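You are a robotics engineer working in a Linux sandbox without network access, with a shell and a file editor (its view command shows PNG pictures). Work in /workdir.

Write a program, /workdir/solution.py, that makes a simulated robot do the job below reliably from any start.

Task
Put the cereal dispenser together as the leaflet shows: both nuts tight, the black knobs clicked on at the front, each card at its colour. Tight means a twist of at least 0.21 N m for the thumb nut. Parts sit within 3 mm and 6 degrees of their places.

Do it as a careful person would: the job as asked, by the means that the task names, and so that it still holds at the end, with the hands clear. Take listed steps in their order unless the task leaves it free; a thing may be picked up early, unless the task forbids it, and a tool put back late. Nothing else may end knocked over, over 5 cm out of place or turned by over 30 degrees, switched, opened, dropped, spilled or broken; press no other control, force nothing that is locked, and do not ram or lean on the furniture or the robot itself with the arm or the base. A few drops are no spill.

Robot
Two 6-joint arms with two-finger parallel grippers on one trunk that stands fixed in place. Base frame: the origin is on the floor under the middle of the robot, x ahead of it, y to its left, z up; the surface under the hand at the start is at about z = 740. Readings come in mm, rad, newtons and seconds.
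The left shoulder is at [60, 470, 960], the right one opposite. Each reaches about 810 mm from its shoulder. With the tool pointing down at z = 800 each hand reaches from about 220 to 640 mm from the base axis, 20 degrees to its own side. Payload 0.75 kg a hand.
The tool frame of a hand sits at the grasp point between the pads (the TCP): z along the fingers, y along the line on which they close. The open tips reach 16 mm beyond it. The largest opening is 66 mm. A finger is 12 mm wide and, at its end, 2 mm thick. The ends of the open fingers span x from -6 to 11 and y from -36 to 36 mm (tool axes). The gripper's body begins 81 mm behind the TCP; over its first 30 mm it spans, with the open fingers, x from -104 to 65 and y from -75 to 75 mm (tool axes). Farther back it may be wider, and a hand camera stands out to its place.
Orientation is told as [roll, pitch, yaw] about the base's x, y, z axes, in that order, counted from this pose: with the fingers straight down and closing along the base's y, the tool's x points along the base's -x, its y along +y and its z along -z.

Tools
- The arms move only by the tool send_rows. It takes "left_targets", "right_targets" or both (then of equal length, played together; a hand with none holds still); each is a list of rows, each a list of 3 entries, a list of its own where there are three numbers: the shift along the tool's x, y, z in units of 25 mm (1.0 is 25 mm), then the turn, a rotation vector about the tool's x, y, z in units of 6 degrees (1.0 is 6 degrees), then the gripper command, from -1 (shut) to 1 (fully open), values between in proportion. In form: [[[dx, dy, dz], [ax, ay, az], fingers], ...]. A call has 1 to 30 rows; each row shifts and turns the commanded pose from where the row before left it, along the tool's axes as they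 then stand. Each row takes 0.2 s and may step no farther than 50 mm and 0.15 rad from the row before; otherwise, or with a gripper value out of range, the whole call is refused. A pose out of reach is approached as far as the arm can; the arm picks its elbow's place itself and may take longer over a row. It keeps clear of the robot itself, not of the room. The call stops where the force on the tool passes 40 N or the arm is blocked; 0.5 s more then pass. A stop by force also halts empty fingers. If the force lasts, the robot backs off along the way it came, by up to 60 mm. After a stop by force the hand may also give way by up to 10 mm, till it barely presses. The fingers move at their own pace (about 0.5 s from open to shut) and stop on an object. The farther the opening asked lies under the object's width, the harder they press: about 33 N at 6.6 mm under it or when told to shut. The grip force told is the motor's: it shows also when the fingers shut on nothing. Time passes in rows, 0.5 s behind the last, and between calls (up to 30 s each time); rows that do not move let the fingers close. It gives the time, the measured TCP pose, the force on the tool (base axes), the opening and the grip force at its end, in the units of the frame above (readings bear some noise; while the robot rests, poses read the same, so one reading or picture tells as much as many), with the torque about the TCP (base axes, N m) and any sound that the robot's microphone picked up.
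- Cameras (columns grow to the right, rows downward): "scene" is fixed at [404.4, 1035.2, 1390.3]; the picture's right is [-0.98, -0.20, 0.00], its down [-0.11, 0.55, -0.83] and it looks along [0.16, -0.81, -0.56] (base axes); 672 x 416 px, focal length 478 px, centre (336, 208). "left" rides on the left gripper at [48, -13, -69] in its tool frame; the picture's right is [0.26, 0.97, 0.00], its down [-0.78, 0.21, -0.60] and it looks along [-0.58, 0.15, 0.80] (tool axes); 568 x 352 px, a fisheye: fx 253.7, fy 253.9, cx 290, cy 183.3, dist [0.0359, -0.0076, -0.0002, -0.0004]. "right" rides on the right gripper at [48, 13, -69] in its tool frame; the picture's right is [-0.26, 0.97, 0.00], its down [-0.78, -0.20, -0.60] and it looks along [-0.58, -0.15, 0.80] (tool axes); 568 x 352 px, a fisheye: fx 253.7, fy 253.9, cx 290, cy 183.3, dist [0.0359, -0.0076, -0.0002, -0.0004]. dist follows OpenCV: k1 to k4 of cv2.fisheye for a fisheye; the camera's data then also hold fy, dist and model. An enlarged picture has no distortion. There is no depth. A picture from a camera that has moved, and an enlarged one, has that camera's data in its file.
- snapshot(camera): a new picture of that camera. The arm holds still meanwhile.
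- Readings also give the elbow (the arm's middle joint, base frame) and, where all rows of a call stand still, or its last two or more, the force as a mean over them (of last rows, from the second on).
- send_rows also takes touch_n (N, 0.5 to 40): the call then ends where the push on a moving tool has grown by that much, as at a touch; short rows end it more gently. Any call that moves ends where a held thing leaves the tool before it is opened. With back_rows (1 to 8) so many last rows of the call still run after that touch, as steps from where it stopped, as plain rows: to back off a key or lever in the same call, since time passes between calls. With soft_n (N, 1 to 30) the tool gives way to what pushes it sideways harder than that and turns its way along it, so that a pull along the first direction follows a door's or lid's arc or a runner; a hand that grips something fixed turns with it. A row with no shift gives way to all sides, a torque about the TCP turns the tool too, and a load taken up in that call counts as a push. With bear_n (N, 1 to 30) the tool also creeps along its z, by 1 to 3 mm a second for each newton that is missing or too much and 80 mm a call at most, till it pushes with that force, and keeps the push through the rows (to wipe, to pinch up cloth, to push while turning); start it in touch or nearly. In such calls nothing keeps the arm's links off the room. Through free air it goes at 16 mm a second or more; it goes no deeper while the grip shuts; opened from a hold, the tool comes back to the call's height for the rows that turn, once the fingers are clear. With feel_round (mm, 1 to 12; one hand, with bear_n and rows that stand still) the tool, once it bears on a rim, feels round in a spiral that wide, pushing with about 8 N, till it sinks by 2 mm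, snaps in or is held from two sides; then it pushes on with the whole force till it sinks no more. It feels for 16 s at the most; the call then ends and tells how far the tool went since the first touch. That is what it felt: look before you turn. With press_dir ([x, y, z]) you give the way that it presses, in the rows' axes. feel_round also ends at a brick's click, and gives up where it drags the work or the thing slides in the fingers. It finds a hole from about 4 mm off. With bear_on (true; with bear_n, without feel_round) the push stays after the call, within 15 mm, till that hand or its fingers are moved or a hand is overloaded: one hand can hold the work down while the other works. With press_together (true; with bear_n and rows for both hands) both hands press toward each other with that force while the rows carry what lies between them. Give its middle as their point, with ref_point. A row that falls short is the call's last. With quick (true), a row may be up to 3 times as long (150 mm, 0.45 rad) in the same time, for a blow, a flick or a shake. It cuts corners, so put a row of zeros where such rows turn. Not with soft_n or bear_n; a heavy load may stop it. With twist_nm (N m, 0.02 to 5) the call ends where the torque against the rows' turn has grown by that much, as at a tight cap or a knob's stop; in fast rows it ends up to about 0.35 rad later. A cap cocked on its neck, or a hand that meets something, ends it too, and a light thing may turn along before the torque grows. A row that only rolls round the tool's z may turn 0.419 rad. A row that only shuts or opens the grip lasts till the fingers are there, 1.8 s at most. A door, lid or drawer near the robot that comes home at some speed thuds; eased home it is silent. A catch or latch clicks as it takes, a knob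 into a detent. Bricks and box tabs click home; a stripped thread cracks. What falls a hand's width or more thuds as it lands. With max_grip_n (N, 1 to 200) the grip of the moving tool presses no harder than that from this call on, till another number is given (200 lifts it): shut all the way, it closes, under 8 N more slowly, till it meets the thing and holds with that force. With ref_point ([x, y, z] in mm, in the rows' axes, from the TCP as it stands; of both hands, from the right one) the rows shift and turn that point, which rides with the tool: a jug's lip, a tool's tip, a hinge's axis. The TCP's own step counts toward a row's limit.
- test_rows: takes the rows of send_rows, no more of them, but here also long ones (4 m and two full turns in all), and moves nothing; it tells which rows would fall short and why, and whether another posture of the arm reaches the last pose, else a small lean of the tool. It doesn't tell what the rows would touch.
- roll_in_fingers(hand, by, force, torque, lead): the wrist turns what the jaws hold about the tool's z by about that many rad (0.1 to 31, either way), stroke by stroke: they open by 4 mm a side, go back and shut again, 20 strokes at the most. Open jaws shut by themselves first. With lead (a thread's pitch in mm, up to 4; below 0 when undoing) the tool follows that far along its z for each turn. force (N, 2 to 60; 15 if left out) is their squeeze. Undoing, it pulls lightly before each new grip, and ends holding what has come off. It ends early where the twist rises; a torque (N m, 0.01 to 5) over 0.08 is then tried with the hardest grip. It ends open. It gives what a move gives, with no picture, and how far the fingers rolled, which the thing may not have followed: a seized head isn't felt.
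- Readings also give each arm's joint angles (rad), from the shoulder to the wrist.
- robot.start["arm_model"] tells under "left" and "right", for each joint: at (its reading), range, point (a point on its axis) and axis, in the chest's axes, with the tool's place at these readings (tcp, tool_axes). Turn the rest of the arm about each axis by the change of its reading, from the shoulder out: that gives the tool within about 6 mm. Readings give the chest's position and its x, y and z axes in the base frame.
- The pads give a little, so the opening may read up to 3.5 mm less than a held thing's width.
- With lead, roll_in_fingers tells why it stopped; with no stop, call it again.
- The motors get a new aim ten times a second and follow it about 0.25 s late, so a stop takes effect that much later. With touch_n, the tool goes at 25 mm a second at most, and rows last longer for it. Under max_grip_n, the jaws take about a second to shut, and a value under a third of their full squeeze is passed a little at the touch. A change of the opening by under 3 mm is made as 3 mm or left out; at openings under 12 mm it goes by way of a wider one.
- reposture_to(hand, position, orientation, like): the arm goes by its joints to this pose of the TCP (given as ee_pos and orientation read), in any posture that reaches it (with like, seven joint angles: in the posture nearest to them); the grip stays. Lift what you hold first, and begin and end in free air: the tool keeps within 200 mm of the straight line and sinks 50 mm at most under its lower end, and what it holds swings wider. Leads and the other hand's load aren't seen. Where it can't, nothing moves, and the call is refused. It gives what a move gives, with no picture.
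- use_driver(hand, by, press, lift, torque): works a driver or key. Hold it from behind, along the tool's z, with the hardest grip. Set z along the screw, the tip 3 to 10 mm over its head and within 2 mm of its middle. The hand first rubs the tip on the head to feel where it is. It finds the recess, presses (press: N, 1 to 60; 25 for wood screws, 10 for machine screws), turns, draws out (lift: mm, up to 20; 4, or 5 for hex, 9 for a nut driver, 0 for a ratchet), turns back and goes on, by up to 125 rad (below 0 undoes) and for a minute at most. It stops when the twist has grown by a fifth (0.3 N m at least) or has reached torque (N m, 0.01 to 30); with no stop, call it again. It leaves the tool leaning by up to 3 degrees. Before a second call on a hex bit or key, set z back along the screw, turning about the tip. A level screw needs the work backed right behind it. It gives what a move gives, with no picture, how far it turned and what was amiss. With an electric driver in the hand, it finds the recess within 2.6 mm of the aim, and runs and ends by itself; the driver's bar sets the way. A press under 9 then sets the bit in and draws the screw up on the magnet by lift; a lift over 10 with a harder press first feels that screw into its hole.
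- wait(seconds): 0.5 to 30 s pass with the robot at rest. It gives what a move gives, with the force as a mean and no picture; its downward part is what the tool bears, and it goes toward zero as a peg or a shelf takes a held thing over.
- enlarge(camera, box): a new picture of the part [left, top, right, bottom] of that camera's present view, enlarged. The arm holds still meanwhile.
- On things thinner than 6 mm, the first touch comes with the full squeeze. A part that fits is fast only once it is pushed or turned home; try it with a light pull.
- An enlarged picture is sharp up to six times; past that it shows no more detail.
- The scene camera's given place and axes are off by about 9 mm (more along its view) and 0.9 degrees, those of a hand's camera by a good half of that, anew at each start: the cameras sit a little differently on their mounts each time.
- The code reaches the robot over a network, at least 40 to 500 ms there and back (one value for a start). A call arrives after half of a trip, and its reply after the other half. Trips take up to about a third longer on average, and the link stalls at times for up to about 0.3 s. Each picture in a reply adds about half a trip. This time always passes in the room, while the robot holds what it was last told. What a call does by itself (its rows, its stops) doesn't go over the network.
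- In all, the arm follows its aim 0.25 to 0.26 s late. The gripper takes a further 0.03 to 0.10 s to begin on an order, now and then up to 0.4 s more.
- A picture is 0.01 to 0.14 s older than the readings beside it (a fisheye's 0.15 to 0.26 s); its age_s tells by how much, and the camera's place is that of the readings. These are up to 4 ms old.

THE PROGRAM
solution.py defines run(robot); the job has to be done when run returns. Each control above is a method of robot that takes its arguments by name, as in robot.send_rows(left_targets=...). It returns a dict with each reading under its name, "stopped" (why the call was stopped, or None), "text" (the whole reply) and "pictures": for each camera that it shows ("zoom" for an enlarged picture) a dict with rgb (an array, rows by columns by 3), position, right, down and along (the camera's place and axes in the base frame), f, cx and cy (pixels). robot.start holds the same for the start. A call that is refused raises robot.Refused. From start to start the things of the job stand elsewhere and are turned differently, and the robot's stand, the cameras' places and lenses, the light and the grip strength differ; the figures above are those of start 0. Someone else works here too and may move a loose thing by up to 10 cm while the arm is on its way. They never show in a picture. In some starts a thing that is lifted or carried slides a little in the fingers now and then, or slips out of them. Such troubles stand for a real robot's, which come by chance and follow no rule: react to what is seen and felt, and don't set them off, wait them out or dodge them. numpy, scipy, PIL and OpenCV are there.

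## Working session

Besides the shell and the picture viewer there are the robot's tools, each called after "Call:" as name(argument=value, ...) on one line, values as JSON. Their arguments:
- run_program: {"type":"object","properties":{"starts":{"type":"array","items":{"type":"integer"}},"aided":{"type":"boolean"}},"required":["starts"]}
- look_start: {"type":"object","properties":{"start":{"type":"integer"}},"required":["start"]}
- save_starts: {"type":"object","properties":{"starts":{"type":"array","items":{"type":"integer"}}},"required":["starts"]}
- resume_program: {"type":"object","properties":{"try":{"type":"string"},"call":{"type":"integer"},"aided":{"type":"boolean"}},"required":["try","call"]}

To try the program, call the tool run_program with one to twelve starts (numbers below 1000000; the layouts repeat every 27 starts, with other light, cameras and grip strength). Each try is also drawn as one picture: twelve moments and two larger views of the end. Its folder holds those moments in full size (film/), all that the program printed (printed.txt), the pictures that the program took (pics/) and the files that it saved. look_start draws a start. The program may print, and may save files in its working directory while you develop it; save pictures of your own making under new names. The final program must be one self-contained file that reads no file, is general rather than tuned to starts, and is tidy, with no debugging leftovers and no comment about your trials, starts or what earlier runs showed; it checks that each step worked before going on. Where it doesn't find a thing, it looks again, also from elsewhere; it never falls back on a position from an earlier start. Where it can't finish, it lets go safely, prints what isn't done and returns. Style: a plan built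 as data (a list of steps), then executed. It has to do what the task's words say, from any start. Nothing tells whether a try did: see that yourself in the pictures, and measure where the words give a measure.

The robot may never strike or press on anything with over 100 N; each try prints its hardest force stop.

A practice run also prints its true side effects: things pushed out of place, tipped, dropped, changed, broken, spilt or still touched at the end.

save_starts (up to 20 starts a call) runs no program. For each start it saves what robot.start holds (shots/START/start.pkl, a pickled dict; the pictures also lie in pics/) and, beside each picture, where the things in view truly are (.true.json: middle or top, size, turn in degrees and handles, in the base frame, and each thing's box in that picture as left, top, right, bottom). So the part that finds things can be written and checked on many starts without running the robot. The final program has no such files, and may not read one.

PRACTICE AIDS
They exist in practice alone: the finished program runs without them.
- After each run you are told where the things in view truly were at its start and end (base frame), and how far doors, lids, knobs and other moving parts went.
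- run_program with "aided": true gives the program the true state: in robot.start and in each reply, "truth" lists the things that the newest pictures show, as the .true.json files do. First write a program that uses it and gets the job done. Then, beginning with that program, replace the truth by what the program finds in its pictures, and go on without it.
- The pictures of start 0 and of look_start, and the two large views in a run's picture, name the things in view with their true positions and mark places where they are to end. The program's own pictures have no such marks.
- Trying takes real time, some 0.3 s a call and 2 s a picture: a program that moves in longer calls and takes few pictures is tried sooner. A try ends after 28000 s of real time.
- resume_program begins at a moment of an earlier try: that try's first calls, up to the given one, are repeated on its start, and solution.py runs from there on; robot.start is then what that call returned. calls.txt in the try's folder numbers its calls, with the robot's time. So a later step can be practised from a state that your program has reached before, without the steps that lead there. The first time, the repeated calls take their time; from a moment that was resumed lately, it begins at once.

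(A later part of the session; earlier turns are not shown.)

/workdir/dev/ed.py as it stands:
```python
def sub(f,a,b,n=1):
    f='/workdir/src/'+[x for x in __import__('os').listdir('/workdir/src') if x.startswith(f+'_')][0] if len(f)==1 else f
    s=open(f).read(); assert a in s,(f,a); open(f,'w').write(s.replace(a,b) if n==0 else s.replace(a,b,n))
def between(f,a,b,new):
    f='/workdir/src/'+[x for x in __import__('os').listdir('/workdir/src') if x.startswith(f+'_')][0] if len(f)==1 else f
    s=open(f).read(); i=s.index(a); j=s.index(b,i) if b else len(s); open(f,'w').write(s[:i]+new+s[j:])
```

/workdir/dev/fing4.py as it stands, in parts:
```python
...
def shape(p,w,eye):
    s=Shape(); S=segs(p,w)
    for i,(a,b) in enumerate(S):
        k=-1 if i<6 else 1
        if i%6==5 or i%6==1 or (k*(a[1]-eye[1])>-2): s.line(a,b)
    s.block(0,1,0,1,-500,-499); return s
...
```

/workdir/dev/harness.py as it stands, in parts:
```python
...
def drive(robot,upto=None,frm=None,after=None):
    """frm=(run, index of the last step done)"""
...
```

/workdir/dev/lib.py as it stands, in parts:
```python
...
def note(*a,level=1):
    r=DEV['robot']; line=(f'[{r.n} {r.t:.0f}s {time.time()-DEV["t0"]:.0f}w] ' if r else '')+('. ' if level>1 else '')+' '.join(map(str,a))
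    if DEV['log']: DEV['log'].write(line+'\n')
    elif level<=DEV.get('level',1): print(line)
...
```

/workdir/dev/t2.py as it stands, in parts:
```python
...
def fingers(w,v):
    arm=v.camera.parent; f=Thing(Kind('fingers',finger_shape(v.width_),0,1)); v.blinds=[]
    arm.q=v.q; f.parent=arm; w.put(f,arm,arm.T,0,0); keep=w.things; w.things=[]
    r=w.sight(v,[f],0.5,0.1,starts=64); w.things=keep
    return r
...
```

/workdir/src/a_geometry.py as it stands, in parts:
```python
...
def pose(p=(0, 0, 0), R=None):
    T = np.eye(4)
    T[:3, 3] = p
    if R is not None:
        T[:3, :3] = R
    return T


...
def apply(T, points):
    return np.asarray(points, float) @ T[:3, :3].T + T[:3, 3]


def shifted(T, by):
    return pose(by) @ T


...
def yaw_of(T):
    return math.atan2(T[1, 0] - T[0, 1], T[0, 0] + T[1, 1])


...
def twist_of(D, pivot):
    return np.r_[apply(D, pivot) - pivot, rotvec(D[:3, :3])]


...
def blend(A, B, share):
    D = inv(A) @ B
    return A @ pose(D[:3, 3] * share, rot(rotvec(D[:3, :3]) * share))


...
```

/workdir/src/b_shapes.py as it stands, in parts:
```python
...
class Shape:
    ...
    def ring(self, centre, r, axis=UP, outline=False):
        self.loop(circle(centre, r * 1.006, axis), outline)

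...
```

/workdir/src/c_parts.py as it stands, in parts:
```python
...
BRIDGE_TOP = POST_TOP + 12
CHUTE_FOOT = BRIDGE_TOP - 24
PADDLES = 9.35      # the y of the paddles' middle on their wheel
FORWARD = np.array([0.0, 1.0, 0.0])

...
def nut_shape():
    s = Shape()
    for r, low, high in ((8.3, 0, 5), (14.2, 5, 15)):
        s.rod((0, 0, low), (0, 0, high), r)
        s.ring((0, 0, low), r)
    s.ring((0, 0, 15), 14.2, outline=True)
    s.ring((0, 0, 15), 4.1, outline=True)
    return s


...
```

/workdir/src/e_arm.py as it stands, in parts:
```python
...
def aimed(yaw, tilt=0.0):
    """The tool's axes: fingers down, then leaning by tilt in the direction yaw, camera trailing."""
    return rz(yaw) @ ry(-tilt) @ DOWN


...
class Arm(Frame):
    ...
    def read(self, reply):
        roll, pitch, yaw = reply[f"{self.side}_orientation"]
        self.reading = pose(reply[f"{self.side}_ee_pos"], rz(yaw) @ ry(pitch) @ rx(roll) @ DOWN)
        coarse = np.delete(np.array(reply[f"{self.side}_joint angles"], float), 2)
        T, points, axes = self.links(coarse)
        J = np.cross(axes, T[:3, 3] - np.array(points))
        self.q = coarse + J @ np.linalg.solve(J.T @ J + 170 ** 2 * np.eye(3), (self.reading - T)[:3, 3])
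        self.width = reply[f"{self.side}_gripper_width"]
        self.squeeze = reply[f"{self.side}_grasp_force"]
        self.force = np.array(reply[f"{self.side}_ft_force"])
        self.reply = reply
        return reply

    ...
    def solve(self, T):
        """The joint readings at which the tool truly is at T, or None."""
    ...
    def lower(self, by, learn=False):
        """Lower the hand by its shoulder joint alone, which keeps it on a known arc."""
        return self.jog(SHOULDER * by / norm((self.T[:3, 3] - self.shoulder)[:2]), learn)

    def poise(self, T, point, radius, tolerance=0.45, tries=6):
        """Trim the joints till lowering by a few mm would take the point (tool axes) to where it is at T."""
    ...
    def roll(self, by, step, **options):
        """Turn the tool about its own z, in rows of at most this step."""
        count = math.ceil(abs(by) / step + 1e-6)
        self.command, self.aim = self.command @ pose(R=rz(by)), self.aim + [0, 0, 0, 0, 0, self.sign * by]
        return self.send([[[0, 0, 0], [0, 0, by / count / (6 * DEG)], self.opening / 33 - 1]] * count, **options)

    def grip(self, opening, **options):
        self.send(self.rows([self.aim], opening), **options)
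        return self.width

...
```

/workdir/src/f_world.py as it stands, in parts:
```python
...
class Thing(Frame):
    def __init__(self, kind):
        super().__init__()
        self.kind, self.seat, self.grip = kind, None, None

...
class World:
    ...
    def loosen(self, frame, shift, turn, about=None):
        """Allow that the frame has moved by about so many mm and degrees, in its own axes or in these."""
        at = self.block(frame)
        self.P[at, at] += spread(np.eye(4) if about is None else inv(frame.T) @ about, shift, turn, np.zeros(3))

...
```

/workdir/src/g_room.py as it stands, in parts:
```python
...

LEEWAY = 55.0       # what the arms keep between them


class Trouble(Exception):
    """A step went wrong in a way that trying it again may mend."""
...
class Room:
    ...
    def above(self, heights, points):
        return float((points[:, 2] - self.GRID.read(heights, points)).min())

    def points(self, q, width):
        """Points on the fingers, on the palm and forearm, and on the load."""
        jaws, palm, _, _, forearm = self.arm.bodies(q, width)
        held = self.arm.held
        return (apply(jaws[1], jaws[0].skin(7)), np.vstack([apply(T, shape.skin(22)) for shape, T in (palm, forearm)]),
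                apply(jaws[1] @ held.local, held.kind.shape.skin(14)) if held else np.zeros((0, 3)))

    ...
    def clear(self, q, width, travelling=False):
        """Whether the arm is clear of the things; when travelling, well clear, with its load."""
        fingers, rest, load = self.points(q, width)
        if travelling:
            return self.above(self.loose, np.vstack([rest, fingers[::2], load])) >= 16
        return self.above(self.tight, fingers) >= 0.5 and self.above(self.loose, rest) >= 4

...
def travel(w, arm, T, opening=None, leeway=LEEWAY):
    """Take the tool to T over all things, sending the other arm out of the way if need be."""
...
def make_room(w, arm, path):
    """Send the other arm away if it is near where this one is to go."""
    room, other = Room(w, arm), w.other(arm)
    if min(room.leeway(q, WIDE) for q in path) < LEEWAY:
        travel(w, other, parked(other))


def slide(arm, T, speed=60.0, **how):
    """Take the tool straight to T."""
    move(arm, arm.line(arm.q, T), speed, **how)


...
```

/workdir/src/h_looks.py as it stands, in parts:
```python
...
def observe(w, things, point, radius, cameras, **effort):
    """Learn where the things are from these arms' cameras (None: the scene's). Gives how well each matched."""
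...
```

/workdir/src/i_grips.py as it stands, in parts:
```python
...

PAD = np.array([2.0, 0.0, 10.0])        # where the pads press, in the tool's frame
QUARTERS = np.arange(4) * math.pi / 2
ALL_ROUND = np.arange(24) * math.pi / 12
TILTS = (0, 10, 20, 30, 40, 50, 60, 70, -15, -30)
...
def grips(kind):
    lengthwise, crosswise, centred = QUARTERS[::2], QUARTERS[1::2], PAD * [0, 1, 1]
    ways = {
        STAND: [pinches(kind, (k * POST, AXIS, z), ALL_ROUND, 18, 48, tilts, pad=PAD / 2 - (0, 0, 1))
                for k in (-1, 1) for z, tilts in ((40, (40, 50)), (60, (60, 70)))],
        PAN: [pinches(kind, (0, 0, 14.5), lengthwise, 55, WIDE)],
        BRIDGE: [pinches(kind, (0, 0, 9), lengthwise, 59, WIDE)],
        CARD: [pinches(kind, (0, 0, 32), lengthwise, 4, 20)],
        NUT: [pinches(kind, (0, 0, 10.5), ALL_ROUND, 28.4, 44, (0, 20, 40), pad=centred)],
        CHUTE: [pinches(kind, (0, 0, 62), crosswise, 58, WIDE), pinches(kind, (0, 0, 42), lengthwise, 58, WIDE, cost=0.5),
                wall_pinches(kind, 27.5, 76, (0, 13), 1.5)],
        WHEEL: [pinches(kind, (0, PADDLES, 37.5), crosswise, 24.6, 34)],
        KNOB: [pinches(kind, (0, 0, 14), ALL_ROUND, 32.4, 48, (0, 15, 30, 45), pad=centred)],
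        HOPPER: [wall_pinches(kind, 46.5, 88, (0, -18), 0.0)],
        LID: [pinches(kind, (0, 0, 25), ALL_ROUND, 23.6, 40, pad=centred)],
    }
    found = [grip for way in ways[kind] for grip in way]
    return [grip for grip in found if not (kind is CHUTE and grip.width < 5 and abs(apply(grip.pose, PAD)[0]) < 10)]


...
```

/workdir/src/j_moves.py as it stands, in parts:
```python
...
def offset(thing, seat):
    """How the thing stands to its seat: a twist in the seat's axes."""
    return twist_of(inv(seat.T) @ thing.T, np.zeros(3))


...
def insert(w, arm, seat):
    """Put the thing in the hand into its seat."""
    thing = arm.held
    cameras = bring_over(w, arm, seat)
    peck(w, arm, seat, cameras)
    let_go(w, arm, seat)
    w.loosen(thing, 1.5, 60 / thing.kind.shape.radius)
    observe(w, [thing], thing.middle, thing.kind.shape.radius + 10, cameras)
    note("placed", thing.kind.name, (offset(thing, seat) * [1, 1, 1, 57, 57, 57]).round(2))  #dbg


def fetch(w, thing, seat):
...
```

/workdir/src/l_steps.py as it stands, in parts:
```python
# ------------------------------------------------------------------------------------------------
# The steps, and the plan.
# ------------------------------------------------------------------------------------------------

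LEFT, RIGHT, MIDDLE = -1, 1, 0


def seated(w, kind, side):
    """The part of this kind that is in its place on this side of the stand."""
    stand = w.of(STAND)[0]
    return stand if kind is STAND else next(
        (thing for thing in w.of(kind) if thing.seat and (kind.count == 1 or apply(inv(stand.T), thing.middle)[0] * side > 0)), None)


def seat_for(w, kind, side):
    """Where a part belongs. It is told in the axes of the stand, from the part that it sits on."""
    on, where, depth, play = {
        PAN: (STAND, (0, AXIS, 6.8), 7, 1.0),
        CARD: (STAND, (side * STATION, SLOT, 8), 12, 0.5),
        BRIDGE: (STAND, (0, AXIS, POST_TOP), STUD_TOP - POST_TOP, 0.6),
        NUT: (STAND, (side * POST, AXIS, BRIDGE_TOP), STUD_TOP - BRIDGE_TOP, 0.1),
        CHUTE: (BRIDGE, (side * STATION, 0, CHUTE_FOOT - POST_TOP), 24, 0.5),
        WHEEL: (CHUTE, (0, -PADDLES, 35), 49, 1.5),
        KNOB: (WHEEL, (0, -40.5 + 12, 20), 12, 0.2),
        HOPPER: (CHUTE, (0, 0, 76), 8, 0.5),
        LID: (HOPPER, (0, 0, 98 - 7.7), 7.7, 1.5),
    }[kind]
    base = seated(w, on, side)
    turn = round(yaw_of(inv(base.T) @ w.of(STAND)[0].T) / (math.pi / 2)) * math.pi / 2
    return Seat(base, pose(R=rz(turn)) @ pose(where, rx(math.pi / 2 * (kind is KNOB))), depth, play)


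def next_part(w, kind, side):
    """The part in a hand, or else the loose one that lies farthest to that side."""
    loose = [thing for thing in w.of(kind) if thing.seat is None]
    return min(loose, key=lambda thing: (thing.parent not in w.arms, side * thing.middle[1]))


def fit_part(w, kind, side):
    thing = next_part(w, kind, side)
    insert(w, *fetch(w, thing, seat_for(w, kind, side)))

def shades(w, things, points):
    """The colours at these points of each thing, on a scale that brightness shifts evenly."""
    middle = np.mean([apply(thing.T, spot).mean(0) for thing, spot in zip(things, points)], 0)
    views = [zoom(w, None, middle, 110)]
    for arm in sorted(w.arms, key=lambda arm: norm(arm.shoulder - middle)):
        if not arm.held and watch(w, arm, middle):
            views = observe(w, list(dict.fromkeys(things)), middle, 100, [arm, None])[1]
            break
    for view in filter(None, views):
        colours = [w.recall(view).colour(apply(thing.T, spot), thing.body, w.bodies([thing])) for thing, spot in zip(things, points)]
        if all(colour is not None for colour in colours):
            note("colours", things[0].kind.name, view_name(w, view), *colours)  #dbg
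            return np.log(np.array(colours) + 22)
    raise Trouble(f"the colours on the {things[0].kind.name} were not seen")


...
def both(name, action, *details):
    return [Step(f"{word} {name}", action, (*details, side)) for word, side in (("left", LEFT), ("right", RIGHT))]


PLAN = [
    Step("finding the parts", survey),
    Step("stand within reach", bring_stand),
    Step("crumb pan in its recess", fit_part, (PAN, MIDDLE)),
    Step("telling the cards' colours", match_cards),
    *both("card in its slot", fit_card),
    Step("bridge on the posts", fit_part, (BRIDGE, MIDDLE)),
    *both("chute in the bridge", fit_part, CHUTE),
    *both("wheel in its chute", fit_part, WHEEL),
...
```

View /workdir/runs/024_start3/v0503_stand.jpg

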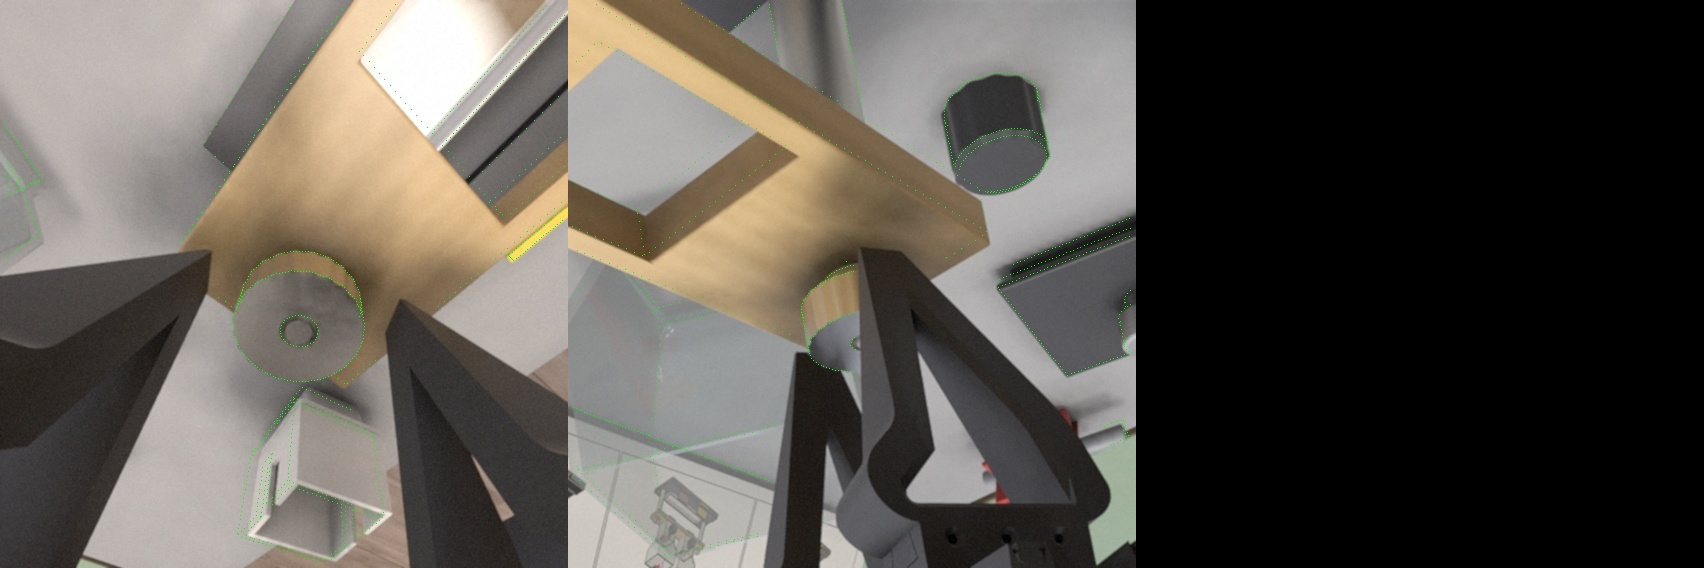

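```bash
cd /workdir/dev; python3 - <<'E'
from ed import *
import os
sub('c','((8.3, 0, 5), (14.2, 5, 15))','((8.6, 0, 4.8), (14.05, 4.8, 14.8))')
sub('c','s.ring((0, 0, 15), 14.2, outline=True)\n    s.ring((0, 0, 15), 4.1, outline=True)','s.ring((0, 0, 14.8), 14.05, outline=True)\n    s.ring((0, 0, 14.8), 4.2, outline=True)')
sub('c','CHUTE_FOOT = BRIDGE_TOP - 24\n','CHUTE_FOOT = BRIDGE_TOP - 24\nTHREAD, PITCH = 7.5, 1.25       # how far over the bridge a nut meets its thread, and what a turn takes it down\n')
sub('i','PAD = np.array([2.0, 0.0, 10.0])        # where the pads press, in the tool\'s frame\n','PAD = np.array([2.0, 0.0, 10.0])        # where the pads press, in the tool\'s frame\nCENTRED = PAD * [0, 1, 1]               # the same on the axis that the wrist rolls about\n')
sub('i','lengthwise, crosswise, centred = QUARTERS[::2], QUARTERS[1::2], PAD * [0, 1, 1]','lengthwise, crosswise = QUARTERS[::2], QUARTERS[1::2]')
sub('i','pad=centred','pad=CENTRED',0)
sub('i','ALL_ROUND, 28.4, 44','ALL_ROUND, 28, 44')
# conservative travelling height
sub('g','''            return self.above(self.loose, np.vstack([rest, fingers[::2], load])) >= 16
''','''            points = np.vstack([rest, fingers[::2], load])
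            return points[:, 2].min() >= TABLE + TALLEST + 10 and self.above(self.loose, points) >= 16
''')
sub('g','LEEWAY = 55.0       # what the arms keep between them\n','LEEWAY = 55.0       # what the arms keep between them\nTALLEST = 98.0      # of the loose things, any of which may have been moved unseen\n')
os.rename('/workdir/src/l_steps.py','/workdir/src/n_steps.py')
open('/workdir/src/l_nuts.py','w').write('''# ------------------------------------------------------------------------------------------------
# Screwing a thumb nut down, stroke by stroke, and measuring the twist that it ends with.
# ------------------------------------------------------------------------------------------------

STROKE = 2.8        # how far the wrist rolls either way from its middle
TWIST = 0.29        # N m beyond the wrist's own friction


def round_nut(nut, yaw):
    """The tool's pose with the nut between the pads."""
    R = nut.parent.T[:3, :3] @ aimed(yaw - yaw_of(nut.parent.T))
    return pose(apply(nut.T, (0, 0, 10)) - R @ CENTRED, R)


def take_hold(w, arm, nut):
    """With the open fingers round the nut, wind the wrist back, centre it anew and grip."""
    stand = nut.parent
    arm.jog(np.zeros(6), learn=False)
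    arm.roll(-STROKE - arm.sign * arm.aim[5], 0.41)
    w.loosen(stand, ON_TABLE[0], 0.4 * ON_TABLE[1])
    w.loosen(nut, (0, 0, 0.25), 0)
    if min(observe(w, [stand, nut], nut.middle, 45, [arm, None])[0]) < 0.25:
        raise Trouble("the nut was not seen on its stud")
    T = round_nut(nut, yaw_of(arm.T @ pose(R=DOWN)))
    miss = twist_of(inv(T) @ arm.T, CENTRED)
    if norm(miss[:2]) > 1 or abs(miss[2]) > 1.5 or norm(miss[3:5]) > 1.3 * DEG:
        arm.poise(T, CENTRED, 5, 0.6, 4)
        arm.lower(arm.T[2, 3] - T[2, 3])
    if not 24.5 < arm.grip(0) < 30:
        raise Trouble("the fingers missed the nut")
    arm.lower(0.6)
    note("hold nut", (twist_of(inv(T) @ arm.T, CENTRED) * [1, 1, 1, 57, 57, 57]).round(1), arm.width, arm.squeeze, "gap", round(offset(nut, nut.seat)[2] + THREAD, 2))  #dbg


def stroke(arm, nut):
    """Turn the nut on, till the stroke ends, it is tight or the fingers slip. Gives the twists felt."""
    start, twists, biting = arm.T, [], 0
    while (left := STROKE - arm.sign * arm.aim[5]) > 0.05:
        free = (offset(nut, nut.seat)[2] + THREAD - 1.8) / PITCH * 2 * math.pi
        step = min(left, 0.07 if nut.bitten else max(0.3, free))
        stopped = arm.roll(step, 0.3 if step > 0.3 else 0.16, **({"twist_nm": 0.2} if step > 0.3 else {}))
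        nut.local = nut.local @ pose((0, 0, -PITCH * step / 2 / math.pi))
        twists.append(-arm.torque @ arm.T[:3, 2] - nut.friction)
        note("twist", round(step, 2), round(twists[-1], 2), arm.width, (twist_of(inv(start) @ arm.T, CENTRED)[:3]).round(1), level=2)  #dbg
        nut.bitten = twists[-1] > 0.11 or nut.bitten and max(twists[-3:] + [len(twists) < 3]) > 0.07
        biting += nut.bitten
        if stopped or twists[-1] >= TWIST or biting > 9 or norm((arm.T - start)[:2, 3]) > 3 or arm.width < 24.5:
            break
    return twists


def tighten(w, nut):
    """Screw down a nut that sits on its stud. Gives the twist that it was left with."""
    arm = min(w.arms, key=lambda arm: norm(arm.shoulder - nut.middle))
    poses = [shifted(round_nut(nut, yaw), 30 * UP) for yaw in ALL_ROUND]
    reached = [(q, T) for T in poses if (q := arm.solve(T)) is not None]
    if not reached:
        raise Trouble("the nut is out of reach")
    make_room(w, arm, [q for q, _ in reached[::2]])
    T = min(reached, key=lambda way: abs(arm.sign * way[0][5] + 2.4))[1]
    travel(w, arm, T, 44)
    observe(w, [nut.parent, nut], nut.middle, 70, [arm, None])
    slide(arm, shifted(round_nut(nut, yaw_of(T @ pose(R=DOWN))), 4 * UP), 50)
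    most = 0.0
    for _ in range(14):
        take_hold(w, arm, nut)
        most = max(most, *stroke(arm, nut))
        arm.grip(44)
        note("stroke", round(most, 2))  #dbg
        if most >= TWIST:
            break
    slide(arm, shifted(arm.T, 35 * UP), 70, learn=False)
    if most < TWIST - 0.04 or offset(nut, nut.seat)[2] + THREAD > 2.5:
        raise Trouble("the nut is not tight")
    return most
''')
sub('l','nut.friction','FRICTION')
sub('l','TWIST = 0.29        # N m beyond the wrist\'s own friction\n','TWIST, FRICTION = 0.29, 0.1     # N m: what a nut is tightened with, and what the wrist\'s own friction adds\n')
sub('f','self.kind, self.seat, self.grip = kind, None, None','self.kind, self.seat, self.grip, self.bitten = kind, None, None, False')
sub('e','''        self.reply = reply
''','''        self.torque = np.array(reply[f"{self.side}_torque"])
        self.reply = reply  #dbg
''')
sub('n','(side * POST, AXIS, BRIDGE_TOP), STUD_TOP - BRIDGE_TOP, 0.1)','(side * POST, AXIS, BRIDGE_TOP + THREAD), STUD_TOP - BRIDGE_TOP - THREAD, 0.1)')
sub('n','def shades(','''def tighten_nut(w, side):
    print(f"A thumb nut is tight with {tighten(w, seated(w, NUT, side)):.2f} N m.")


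def shades(''')
sub('n','''    *both("chute in the bridge"''','''    *both("thumb nut on its stud", fit_part, NUT),
    *both("thumb nut tight", tighten_nut),
    *both("chute in the bridge"''')
sub('j','''    w.loosen(thing, 1.5, 60 / thing.kind.shape.radius)
    observe(w, [thing], thing.middle, thing.kind.shape.radius + 10, cameras)
    note("placed", thing.kind.name, (offset(thing, seat) * [1, 1, 1, 57, 57, 57]).round(2))  #dbg
''','''    w.loosen(thing, 1.5, 60 / thing.kind.shape.radius)
    matches, _ = observe(w, [thing], thing.middle, thing.kind.shape.radius + 10, cameras)
    note("placed", thing.kind.name, (offset(thing, seat) * [1, 1, 1, 57, 57, 57]).round(2), np.round(matches, 2))  #dbg
    w.put(thing, seat.base, blend(seat.T, thing.T, 0.5), (0.7 * seat.play, 0.7 * seat.play, 0.3), (0.4, 0.4, 40 * seat.play / thing.kind.shape.radius))
''')
E
cd /workdir; cat > solution.py <<'E'
import sys
sys.path.insert(0,'/workdir/dev')
from harness import *
def run(robot):
    drive(robot)
E
python3 -c "
import sys; sys.path.insert(0,'/workdir/dev')
from harness import *
for k,s in enumerate(PLAN): print(k,s.name)"; grep -n "left_torque" runs/024_start3/log.txt | head -2
```

```text
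0 finding the parts
1 stand within reach
2 crumb pan in its recess
3 telling the cards' colours
4 left card in its slot
5 right card in its slot
6 bridge on the posts
7 left thumb nut on its stud
8 right thumb nut on its stud
9 left thumb nut tight
10 right thumb nut tight
11 left chute in the bridge
12 right chute in the bridge
13 left wheel in its chute
14 right wheel in its chute
15 left hopper on its chute
16 right hopper on its chute
17 left lid on its hopper
18 right lid on its hopper
157:left_torque: [0.26, 0.14, 0.01]
```

Call:
run_program(starts=[36,38,28,32,33,46], aided=true)

```text
start 36: the program ran to its end; ended at 367 s after 216 calls; force stops 0; side effects: none; picture: runs/025_start36/film.png
truly, at the start (base frame, mm): cereal stand middle [622.0, -99.0, 806.0], turned -178.0 degrees; crumb pan middle [305.0, -14.0, 749.0], turned -90.0 degrees; bridge board middle [405.0, 11.0, 746.0], turned -91.0 degrees; cereal chute middle [390.0, 280.0, 782.0], turned 176.0 degrees; paddle wheel middle [339.0, 207.0, 760.0], turned -93.0 degrees; cereal hopper middle [570.0, 158.0, 789.0], turned 148.0 degrees; hopper lid middle [527.0, 431.0, 756.0], turned 159.0 degrees; cereal chute middle [477.0, -527.0, 782.0], turned -20.0 degrees; paddle wheel middle [364.0, -238.0, 760.0], turned -79.0 degrees; cereal hopper middle [557.0, -245.0, 789.0], turned 177.0 degrees; hopper lid middle [635.0, -431.0, 756.0], turned 159.0 degrees; name card middle [323.0, -357.0, 766.0], turned -83.0 degrees; name card middle [371.0, -351.0, 766.0], turned -83.0 degrees; thumb nut middle [316.0, 130.0, 747.0], turned -99.0 degrees; wheel knob middle [467.0, 206.0, 751.0], turned 4.0 degrees; thumb nut middle [367.0, -167.0, 747.0], turned -27.0 degrees
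truly, at the end (base frame, mm): cereal stand middle [429.0, -141.0, 806.0], turned 180.0 degrees; crumb pan middle [441.0, -427.0, 749.0], turned -135.0 degrees; bridge board middle [490.0, 325.0, 746.0], turned -30.0 degrees; cereal chute middle [390.0, 280.0, 782.0], turned 176.0 degrees; paddle wheel middle [339.0, 207.0, 760.0], turned -93.0 degrees; cereal hopper middle [570.0, 158.0, 789.0], turned 148.0 degrees; hopper lid middle [527.0, 431.0, 756.0], turned 159.0 degrees; cereal chute middle [477.0, -527.0, 782.0], turned -20.0 degrees; paddle wheel middle [364.0, -238.0, 760.0], turned -79.0 degrees; cereal hopper middle [557.0, -245.0, 789.0], turned 177.0 degrees; hopper lid middle [635.0, -431.0, 756.0], turned 159.0 degrees; name card middle [323.0, -357.0, 766.0], turned -83.0 degrees; name card middle [371.0, -351.0, 766.0], turned -83.0 degrees; thumb nut middle [316.0, 130.0, 747.0], turned -99.0 degrees; wheel knob middle [467.0, 206.0, 751.0], turned 4.0 degrees; thumb nut middle [363.0, -568.0, 747.0], turned -89.0 degrees
stand within reach: the stand was not found again
stand within reach: no way was found to bring the stand within reach
stand within reach: no way was found to bring the stand within reach
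stand within reach: no way was found to bring the stand within reach
stand within reach: no way was found to bring the stand within reach
stand within reach: no way was found to bring the stand within reach

start 38: the program ran to its end; ended at 1215 s after 818 calls; force stops 0; side effects: none; picture: runs/025_start38/film.png
truly, at the start (base frame, mm): cereal stand middle [645.0, -172.0, 806.0], turned -22.0 degrees; crumb pan middle [314.0, -181.0, 749.0], turned -88.0 degrees; bridge board middle [424.0, -149.0, 746.0], turned -90.0 degrees; cereal chute middle [473.0, 48.0, 782.0], turned -99.0 degrees; paddle wheel middle [370.0, 85.0, 760.0], turned -60.0 degrees; cereal hopper middle [603.0, 99.0, 789.0], turned -18.0 degrees; hopper lid middle [600.0, 255.0, 756.0], turned 135.0 degrees; cereal chute middle [320.0, -474.0, 782.0], turned 74.0 degrees; paddle wheel middle [344.0, -391.0, 760.0], turned -92.0 degrees; cereal hopper middle [628.0, -421.0, 789.0], turned -62.0 degrees; hopper lid middle [691.0, -586.0, 756.0], turned -127.0 degrees; name card middle [457.0, -441.0, 766.0], turned -93.0 degrees; name card middle [505.0, -443.0, 766.0], turned -93.0 degrees; thumb nut middle [301.0, -31.0, 747.0], turned -9.0 degrees; wheel knob middle [487.0, 148.0, 751.0], turned -85.0 degrees; thumb nut middle [317.0, -324.0, 747.0], turned -117.0 degrees
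truly, at the end (base frame, mm): cereal stand middle [417.0, 15.0, 806.0], turned -83.0 degrees; crumb pan middle [437.0, 17.0, 756.0], turned -82.0 degrees; bridge board middle [438.0, 18.0, 851.0], turned -83.0 degrees; cereal chute middle [447.0, 263.0, 782.0], turned -105.0 degrees; paddle wheel middle [301.0, 265.0, 760.0], turned -135.0 degrees; cereal hopper middle [603.0, 99.0, 789.0], turned -18.0 degrees; hopper lid middle [600.0, 255.0, 756.0], turned 135.0 degrees; cereal chute middle [320.0, -474.0, 782.0], turned 74.0 degrees; paddle wheel middle [344.0, -391.0, 760.0], turned -92.0 degrees; cereal hopper middle [628.0, -421.0, 789.0], turned -62.0 degrees; hopper lid middle [691.0, -586.0, 756.0], turned -127.0 degrees; name card middle [357.0, 66.0, 769.0], turned -83.0 degrees; name card middle [371.0, -50.0, 769.0], turned -83.0 degrees; thumb nut middle [422.0, 141.0, 864.0], turned 22.0 degrees; thumb nut middle [452.0, -107.0, 872.0], turned -126.0 degrees; wheel knob middle [449.0, -353.0, 751.0], turned 41.0 degrees
left thumb nut tight: the nut is not tight
left thumb nut tight: the nut is not tight
left thumb nut tight: the nut was not seen on its stud
left thumb nut tight: the nut was not seen on its stud
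left thumb nut tight: the nut was not seen on its stud
left thumb nut tight: the nut was not seen on its stud

start 28: the program ran to its end; ended at 1831 s after 1404 calls; force stops 0; side effects: none; picture: runs/025_start28/film.png
truly, at the start (base frame, mm): cereal stand middle [535.0, -70.0, 806.0], turned -90.0 degrees; crumb pan middle [315.0, -88.0, 749.0], turned -87.0 degrees; bridge board middle [402.0, -104.0, 746.0], turned -88.0 degrees; cereal chute middle [596.0, 130.0, 782.0], turned -129.0 degrees; paddle wheel middle [330.0, 158.0, 760.0], turned -59.0 degrees; cereal hopper middle [681.0, -62.0, 789.0], turned 23.0 degrees; hopper lid middle [584.0, 302.0, 756.0], turned 178.0 degrees; cereal chute middle [317.0, -362.0, 782.0], turned -164.0 degrees; paddle wheel middle [380.0, -285.0, 760.0], turned -90.0 degrees; cereal hopper middle [713.0, -240.0, 789.0], turned -66.0 degrees; hopper lid middle [616.0, -441.0, 756.0], turned 59.0 degrees; name card middle [461.0, -515.0, 766.0], turned -84.0 degrees; name card middle [508.0, -510.0, 766.0], turned -84.0 degrees; thumb nut middle [310.0, 70.0, 747.0], turned -59.0 degrees; wheel knob middle [448.0, 188.0, 751.0], turned 15.0 degrees; thumb nut middle [292.0, -241.0, 747.0], turned -90.0 degrees
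truly, at the end (base frame, mm): cereal stand middle [418.0, 21.0, 806.0], turned -79.0 degrees; crumb pan middle [436.0, 23.0, 756.0], turned -79.0 degrees; bridge board middle [438.0, 24.0, 851.0], turned -79.0 degrees; cereal chute middle [596.0, 130.0, 782.0], turned -129.0 degrees; paddle wheel middle [378.0, 487.0, 760.0], turned -89.0 degrees; cereal hopper middle [681.0, -62.0, 789.0], turned 23.0 degrees; hopper lid middle [584.0, 302.0, 756.0], turned 178.0 degrees; cereal chute middle [317.0, -362.0, 782.0], turned -164.0 degrees; paddle wheel middle [380.0, -285.0, 760.0], turned -90.0 degrees; cereal hopper middle [713.0, -240.0, 789.0], turned -66.0 degrees; hopper lid middle [616.0, -441.0, 756.0], turned 59.0 degrees; name card middle [354.0, 68.0, 769.0], turned -79.0 degrees; name card middle [376.0, -46.0, 769.0], turned -79.0 degrees; thumb nut middle [413.0, 148.0, 864.0], turned -63.0 degrees; wheel knob middle [447.0, 190.0, 751.0], turned 14.0 degrees; thumb nut middle [462.0, -98.0, 872.0], turned -79.0 degrees
left thumb nut tight: the nut is not tight
left thumb nut tight: the nut is not tight
left thumb nut tight: the nut is not tight
left thumb nut tight: the nut is not tight
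left thumb nut tight: the nut is not tight
left thumb nut tight: the nut is not tight

start 32: the program ran to its end; ended at 450 s after 197 calls; force stops 0; side effects: none; picture: runs/025_start32/film.png
truly, at the start (base frame, mm): cereal stand middle [567.0, -26.0, 806.0], turned 24.0 degrees; crumb pan middle [255.0, -65.0, 749.0], turned -91.0 degrees; bridge board middle [350.0, -53.0, 746.0], turned -85.0 degrees; cereal chute middle [324.0, 300.0, 782.0], turned 169.0 degrees; paddle wheel middle [347.0, 145.0, 760.0], turned -88.0 degrees; cereal hopper middle [526.0, 172.0, 789.0], turned -71.0 degrees; hopper lid middle [506.0, 399.0, 756.0], turned -41.0 degrees; cereal chute middle [327.0, -309.0, 782.0], turned 107.0 degrees; paddle wheel middle [330.0, -235.0, 760.0], turned -90.0 degrees; cereal hopper middle [544.0, -229.0, 789.0], turned -113.0 degrees; hopper lid middle [597.0, -387.0, 756.0], turned -146.0 degrees; name card middle [414.0, -407.0, 766.0], turned -106.0 degrees; name card middle [460.0, -421.0, 766.0], turned -106.0 degrees; thumb nut middle [259.0, 112.0, 747.0], turned -81.0 degrees; wheel knob middle [427.0, 231.0, 751.0], turned -80.0 degrees; thumb nut middle [247.0, -285.0, 747.0], turned 89.0 degrees
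truly, at the end (base frame, mm): cereal stand middle [531.0, 21.0, 806.0], turned 5.0 degrees; crumb pan middle [255.0, -65.0, 749.0], turned -91.0 degrees; bridge board middle [368.0, 425.0, 746.0], turned -59.0 degrees; cereal chute middle [324.0, 300.0, 782.0], turned 169.0 degrees; paddle wheel middle [445.0, 537.0, 760.0], turned -90.0 degrees; cereal hopper middle [526.0, 172.0, 789.0], turned -71.0 degrees; hopper lid middle [506.0, 399.0, 756.0], turned -41.0 degrees; cereal chute middle [327.0, -309.0, 782.0], turned 107.0 degrees; paddle wheel middle [330.0, -235.0, 760.0], turned -90.0 degrees; cereal hopper middle [544.0, -229.0, 789.0], turned -113.0 degrees; hopper lid middle [597.0, -387.0, 756.0], turned -146.0 degrees; name card middle [414.0, -407.0, 766.0], turned -106.0 degrees; name card middle [460.0, -421.0, 766.0], turned -106.0 degrees; thumb nut middle [259.0, 112.0, 747.0], turned -81.0 degrees; wheel knob middle [255.0, 217.0, 751.0], turned -112.0 degrees; thumb nut middle [247.0, -285.0, 747.0], turned 89.0 degrees
finding the parts: not found: stand
stand within reach: no way was found to bring the stand within reach
stand within reach: no way was found to bring the stand within reach
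stand within reach: no way was found to bring the stand within reach
stand within reach: no way was found to bring the stand within reach
stand within reach: no way was found to bring the stand within reach
stand within reach: no way was found to bring the stand within reach

start 33: the program ran to its end; ended at 1511 s after 1232 calls; force stops 0; side effects: cd base is still touched; cd tray is still touched; picture: runs/025_start33/film.png
truly, at the start (base frame, mm): cereal stand middle [594.0, -126.0, 806.0], turned -29.0 degrees; crumb pan middle [280.0, -107.0, 749.0], turned -90.0 degrees; bridge board middle [371.0, -132.0, 746.0], turned -97.0 degrees; cereal chute middle [302.0, 231.0, 782.0], turned -179.0 degrees; paddle wheel middle [347.0, 114.0, 760.0], turned -98.0 degrees; cereal hopper middle [581.0, 89.0, 789.0], turned 108.0 degrees; hopper lid middle [557.0, 269.0, 756.0], turned -110.0 degrees; cereal chute middle [441.0, -330.0, 782.0], turned -105.0 degrees; paddle wheel middle [318.0, -351.0, 760.0], turned -106.0 degrees; cereal hopper middle [609.0, -371.0, 789.0], turned -82.0 degrees; hopper lid middle [566.0, -542.0, 756.0], turned 97.0 degrees; name card middle [312.0, -477.0, 766.0], turned -86.0 degrees; name card middle [360.0, -473.0, 766.0], turned -86.0 degrees; thumb nut middle [253.0, 85.0, 747.0], turned 97.0 degrees; wheel knob middle [458.0, 102.0, 751.0], turned -65.0 degrees; thumb nut middle [288.0, -265.0, 747.0], turned -82.0 degrees
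truly, at the end (base frame, mm): cereal stand middle [426.0, -13.0, 806.0], turned -89.0 degrees; crumb pan middle [446.0, -16.0, 768.0], turned -88.0 degrees; bridge board middle [377.0, 375.0, 746.0], turned -165.0 degrees; cereal chute middle [302.0, 231.0, 782.0], turned -179.0 degrees; paddle wheel middle [408.0, 263.0, 760.0], turned -165.0 degrees; cereal hopper middle [581.0, 89.0, 789.0], turned 108.0 degrees; hopper lid middle [557.0, 269.0, 756.0], turned -110.0 degrees; cereal chute middle [441.0, -330.0, 782.0], turned -105.0 degrees; paddle wheel middle [318.0, -351.0, 760.0], turned -106.0 degrees; cereal hopper middle [609.0, -371.0, 789.0], turned -82.0 degrees; hopper lid middle [566.0, -542.0, 756.0], turned 97.0 degrees; name card middle [312.0, -477.0, 766.0], turned -86.0 degrees; name card middle [360.0, -473.0, 766.0], turned -86.0 degrees; thumb nut middle [253.0, 85.0, 747.0], turned 97.0 degrees; wheel knob middle [585.0, 421.0, 751.0], turned -37.0 degrees; thumb nut middle [288.0, -265.0, 747.0], turned -82.0 degrees
crumb pan in its recess: the pan didn't go into its place
crumb pan in its recess: the pan didn't go into its place
crumb pan in its recess: the pan didn't go into its place
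crumb pan in its recess: the pan didn't go into its place
crumb pan in its recess: the pan didn't go into its place
crumb pan in its recess: the pan didn't go into its place

start 46: the program ran to its end; ended at 2056 s after 1475 calls; force stops 1, the hardest at 40 N; side effects: none; picture: runs/025_start46/film.png
truly, at the start (base frame, mm): cereal stand middle [580.0, 40.0, 806.0], turned 176.0 degrees; crumb pan middle [282.0, 31.0, 749.0], turned -90.0 degrees; bridge board middle [376.0, 58.0, 746.0], turned -88.0 degrees; cereal chute middle [310.0, 420.0, 782.0], turned 23.0 degrees; paddle wheel middle [318.0, 320.0, 760.0], turned -68.0 degrees; cereal hopper middle [548.0, 245.0, 789.0], turned -172.0 degrees; hopper lid middle [444.0, 425.0, 756.0], turned -69.0 degrees; cereal chute middle [313.0, -253.0, 782.0], turned 24.0 degrees; paddle wheel middle [401.0, -145.0, 760.0], turned -97.0 degrees; cereal hopper middle [615.0, -129.0, 789.0], turned 56.0 degrees; hopper lid middle [638.0, -296.0, 756.0], turned -129.0 degrees; name card middle [397.0, -349.0, 766.0], turned -74.0 degrees; name card middle [443.0, -335.0, 766.0], turned -74.0 degrees; thumb nut middle [316.0, 236.0, 747.0], turned 163.0 degrees; wheel knob middle [386.0, 248.0, 751.0], turned -175.0 degrees; thumb nut middle [252.0, -183.0, 747.0], turned 4.0 degrees
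truly, at the end (base frame, mm): cereal stand middle [401.0, -18.0, 806.0], turned -101.0 degrees; crumb pan middle [422.0, -20.0, 756.0], turned -101.0 degrees; bridge board middle [421.0, -22.0, 851.0], turned -101.0 degrees; cereal chute middle [310.0, 420.0, 782.0], turned 23.0 degrees; paddle wheel middle [318.0, 320.0, 760.0], turned -68.0 degrees; cereal hopper middle [548.0, 245.0, 789.0], turned -172.0 degrees; hopper lid middle [444.0, 425.0, 756.0], turned -69.0 degrees; cereal chute middle [313.0, -253.0, 782.0], turned 24.0 degrees; paddle wheel middle [295.0, -360.0, 760.0], turned -75.0 degrees; cereal hopper middle [682.0, -122.0, 789.0], turned 55.0 degrees; hopper lid middle [638.0, -296.0, 756.0], turned -129.0 degrees; name card middle [359.0, 50.0, 769.0], turned -101.0 degrees; name card middle [337.0, -64.0, 769.0], turned -101.0 degrees; thumb nut middle [445.0, 101.0, 864.0], turned 146.0 degrees; wheel knob middle [386.0, 248.0, 751.0], turned -175.0 degrees; thumb nut middle [397.0, -144.0, 864.0], turned -35.0 degrees
A thumb nut is tight with 0.38 N m.
right thumb nut tight: the nut is not tight
right thumb nut tight: the nut is not tight
right thumb nut tight: the nut is not tight
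right thumb nut tight: the nut is not tight
right thumb nut tight: the nut was not seen on its stud
right thumb nut tight: the nut is not tight
```

```bash
cd /workdir; for s in 38 28 46; do echo == $s; grep -E 'twist|stroke|hold nut|TROUBLE|STEP (9|10)' runs/025_start$s/log.txt | sed -n '/STEP 9/,$p' | awk '/twist/{printf "%s/%s/%s ", $6,$7,$8; next} {print "\n"$0}' | grep -v '^$' | sed -E 's/ +/ /g' | cut -c1-330 | head -$([ $s = 46 ] && echo 62 || echo 36); done
```

```text
== 38
[438 738s 723w] STEP 9 left thumb nut tight
[452 764s 743w] hold nut [ 0.1 0.3 0.3 -0.2 0.2 -0.3] 27.7 33.2 gap 8.58
5.6/-0.06/27.7 
[454 770s 750w] stroke 0.0
[463 782s 761w] hold nut [ 1.3 0.3 -2. -0. 0.2 0.3] 27.7 33.2 gap 7.72
5.59/-0.04/25.9 
[465 788s 771w] stroke 0.0
[473 799s 782w] hold nut [ 0.7 0.3 -1.6 -0.1 -0.1 -0.2] 26.6 33.3 gap 6.88
5.59/-0.03/25.9 
[475 805s 790w] stroke 0.0
[481 814s 799w] hold nut [ 0.6 0.4 -1.2 -0.1 -0.4 -0.6] 26.1 33.5 gap 5.97
5.6/-0.06/25.9 
[483 819s 807w] stroke 0.0
[489 828s 816w] hold nut [ 0.8 0.4 -1. -0.1 -0.4 -0.5] 26.1 32.8 gap 5.1
5.6/-0.05/25.9 
[491 834s 824w] stroke 0.0
[497 842s 833w] hold nut [ 0.2 0.5 -0.7 -0.3 -0.9 -0.2] 26.1 33.1 gap 4.13
5.6/-0.06/25.9 
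[499 848s 841w] stroke 0.0
[507 859s 852w] hold nut [ 0.1 0.6 -0.5 -0. 0.2 -0.1] 26.1 32.9 gap 3.1
5.6/-0.36/26.3 
[509 865s 860w] stroke 0.0
[520 880s 873w] hold nut [-0.7 0.4 0.1 0. -0.2 -3. ] 27.2 33.1 gap 2.18
1.89/-0.19/25.9 
[522 882s 875w] stroke 0.0
[528 888s 882w] hold nut [-0.7 0.4 -0.1 -0.2 -0.7 -1.1] 27.4 32.7 gap 2.0
1.0/-0.17/26.6 
[530 890s 885w] stroke 0.0
[541 903s 896w] hold nut [-0.1 0.3 1.6 -0.4 -0.8 -0.9] 27.0 33.6 gap 1.97
0.84/-0.21/23.8 
[543 905s 898w] stroke 0.0
[554 917s 909w] hold nut [-4.9 0.6 2.4 -0.3 -1.3 -2.6] 27.2 32.7 gap 1.95
0.74/-0.22/27.4 
[556 920s 911w] stroke 0.0
[565 930s 920w] hold nut [-0.2 0.2 3.2 0.1 -0.3 -1.6] 26.8 33.3 gap 1.9
0.53/-0.3/25.0 
== 28
[441 680s 683w] STEP 9 left thumb nut tight
[456 707s 703w] hold nut [ 1.5 0.5 -2.1 -0.4 0.5 0.1] 27.2 31.3 gap 8.84
5.59/-0.1/26.0 
[458 714s 713w] stroke 0.0
[465 724s 722w] hold nut [ 1.3 0.6 -2.9 -0.1 0.8 0.9] 26.3 31.3 gap 8.16
5.58/-0.09/26.0 
[467 730s 732w] stroke 0.0
[474 740s 741w] hold nut [ 0.4 0.5 -0.3 0.2 0.4 1. ] 26.2 31.3 gap 7.42
5.58/-0.07/26.0 
[476 746s 750w] stroke 0.0
[483 756s 759w] hold nut [-0.3 0.8 -0.9 -0. 0.4 0.3] 26.3 31.6 gap 6.6
5.58/-0.15/26.0 
[485 761s 767w] stroke 0.0
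[490 769s 774w] hold nut [-0.3 0.6 -1. -0.1 0.4 -0.7] 26.5 31.0 gap 5.73
5.6/-0.13/26.0 
[492 774s 783w] stroke 0.0
[497 782s 793w] hold nut [ 0.4 0.7 -0.3 -0.1 0.8 -0.4] 26.4 31.2 gap 4.79
5.6/-0.06/25.9 
[499 788s 802w] stroke 0.0
[508 801s 813w] hold nut [ 1.1 0.4 -2.7 0.2 1.1 -0.4] 26.3 31.0 gap 3.8
5.6/-0.39/26.2 
[510 807s 823w] stroke 0.0
[520 821s 834w] hold nut [-1.3 0.6 2.8 0. 0.2 -1.9] 27.6 31.2 gap 2.92
5.61/-0.39/28.2 
[522 823s 837w] stroke 0.0
[529 830s 844w] hold nut [-0.8 0.3 3. 0.2 0.4 -4.9] 27.0 30.8 gap 2.36
2.8/-0.29/24.7 
[531 832s 847w] stroke 0.0
[540 842s 856w] hold nut [-0.2 -0.1 1.7 0.2 -0.2 -3.7] 27.1 30.7 gap 2.26
2.29/-0.3/26.2 
[542 844s 859w] stroke 0.0
[552 856s 868w] hold nut [-2.2 0.5 1.5 -0.3 -0.9 -1. ] 27.7 31.0 gap 2.25
2.28/-0.31/28.3 
[554 858s 870w] stroke 0.0
[563 868s 879w] hold nut [-0. 0.3 3.7 -0.3 -0.5 -2.9] 27.4 30.6 gap 2.29
2.45/-0.35/24.4 
== 46
[564 914s 887w] STEP 9 left thumb nut tight
[579 941s 906w] hold nut [ 2.7 0.4 0.3 -0. 0.7 0.2] 27.6 28.7 gap 8.69
5.59/-0.05/25.9 
[581 947s 915w] stroke 0.0
[591 961s 925w] hold nut [ 1.2 0.3 -1.4 0.2 0.8 -0.1] 26.3 28.8 gap 7.73
5.59/0.0/25.9 
[593 967s 933w] stroke 0.0
[600 976s 941w] hold nut [ 0.3 0.3 1.5 -0.4 -0. 0.2] 26.1 29.2 gap 6.68
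5.58/-0.07/25.9 
[602 982s 949w] stroke 0.0
[610 994s 957w] hold nut [ 0.6 0.6 1.8 -0.4 -0.3 0.1] 26.1 29.3 gap 5.75
5.59/-0.06/25.9 
[612 1000s 966w] stroke 0.0
[621 1012s 976w] hold nut [ 0.4 0.6 0.2 -0.6 -0.1 0.1] 26.3 29.2 gap 4.79
5.59/0.02/25.9 
[623 1018s 987w] stroke 0.02
[630 1028s 997w] hold nut [ 1. 0.6 -1.7 -0.3 0.3 -0.3] 26.1 28.9 gap 3.74
5.59/-0.03/25.9 
[632 1035s 1009w] stroke 0.02
[640 1046s 1019w] hold nut [-0.3 0.5 0.8 -0.3 -0.4 0.1] 26.0 29.0 gap 2.78
4.91/-0.04/25.9 0.3/0.23/26.0 0.07/0.38/26.0 
[644 1053s 1031w] stroke 0.38
[645 1055s 1032w] STEP 10 right thumb nut tight
[659 1078s 1052w] hold nut [ 0.1 0.1 2.1 0. 0.3 -0.2] 26.0 28.7 gap 9.31
5.59/-0.05/26.0 
[661 1084s 1061w] stroke 0.0
[668 1094s 1072w] hold nut [ 0.4 -0.3 -0.8 0.2 0.3 0.2] 26.0 29.2 gap 8.58
5.59/-0.09/25.9 
[670 1100s 1081w] stroke 0.0
[675 1107s 1089w] hold nut [-0.2 -0.3 -0.5 0.3 0.2 -0.1] 26.1 29.0 gap 7.79
5.6/-0.09/25.9 
[677 1113s 1098w] stroke 0.0
[682 1121s 1107w] hold nut [ 0.1 -0.1 0.3 0.3 0.4 -0.7] 26.3 28.7 gap 6.85
5.6/-0.1/25.9 
[684 1126s 1117w] stroke 0.0
[694 1140s 1129w] hold nut [ 0.9 -0.2 0.1 0.3 0.7 0.3] 26.1 28.5 gap 5.98
5.58/-0.01/25.9 
[696 1146s 1138w] stroke 0.0
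[703 1156s 1148w] hold nut [-0.6 -0.3 0.9 -0. 0.3 0.7] 26.0 29.0 gap 5.08
5.57/-0.08/26.0 
[705 1162s 1156w] stroke 0.0
[713 1174s 1167w] hold nut [-1. -0.3 0.6 -0.1 0.1 0.2] 26.0 28.5 gap 4.09
5.58/-0.31/26.1 
[715 1179s 1176w] stroke 0.0
[724 1191s 1186w] hold nut [-0.7 -0.1 0.3 0.4 0.3 -1.6] 26.4 29.4 gap 3.25
5.63/-0.2/26.3 
[726 1193s 1190w] stroke 0.0
[736 1205s 1202w] hold nut [-1.8 -0.1 2.2 -0. -0.2 -0.4] 26.3 28.5 gap 2.72
4.62/-0.41/26.1 
[738 1207s 1206w] stroke 0.0
[747 1218s 1217w] hold nut [-0. -0.1 1.5 0. 0.2 -2.2] 26.9 29.0 gap 2.53
3.67/-0.16/26.3 
[749 1220s 1220w] stroke 0.0
[759 1231s 1231w] hold nut [-0.5 0.1 0.1 -0.1 0.2 0. ] 26.5 29.0 gap 2.43
3.17/-0.2/26.3 
[761 1234s 1234w] stroke 0.0
[766 1239s 1241w] hold nut [-0.8 -0.2 0.2 -0.1 0.1 -0.1] 26.5 29.1 gap 2.42
3.11/-0.22/26.3 
[768 1241s 1245w] stroke 0.0
[778 1252s 1255w] hold nut [-1.5 -0.3 0.8 -0.1 0. -0.7] 26.7 28.8 gap 2.48
3.4/-0.16/26.3 
[780 1255s 1258w] stroke 0.0
```

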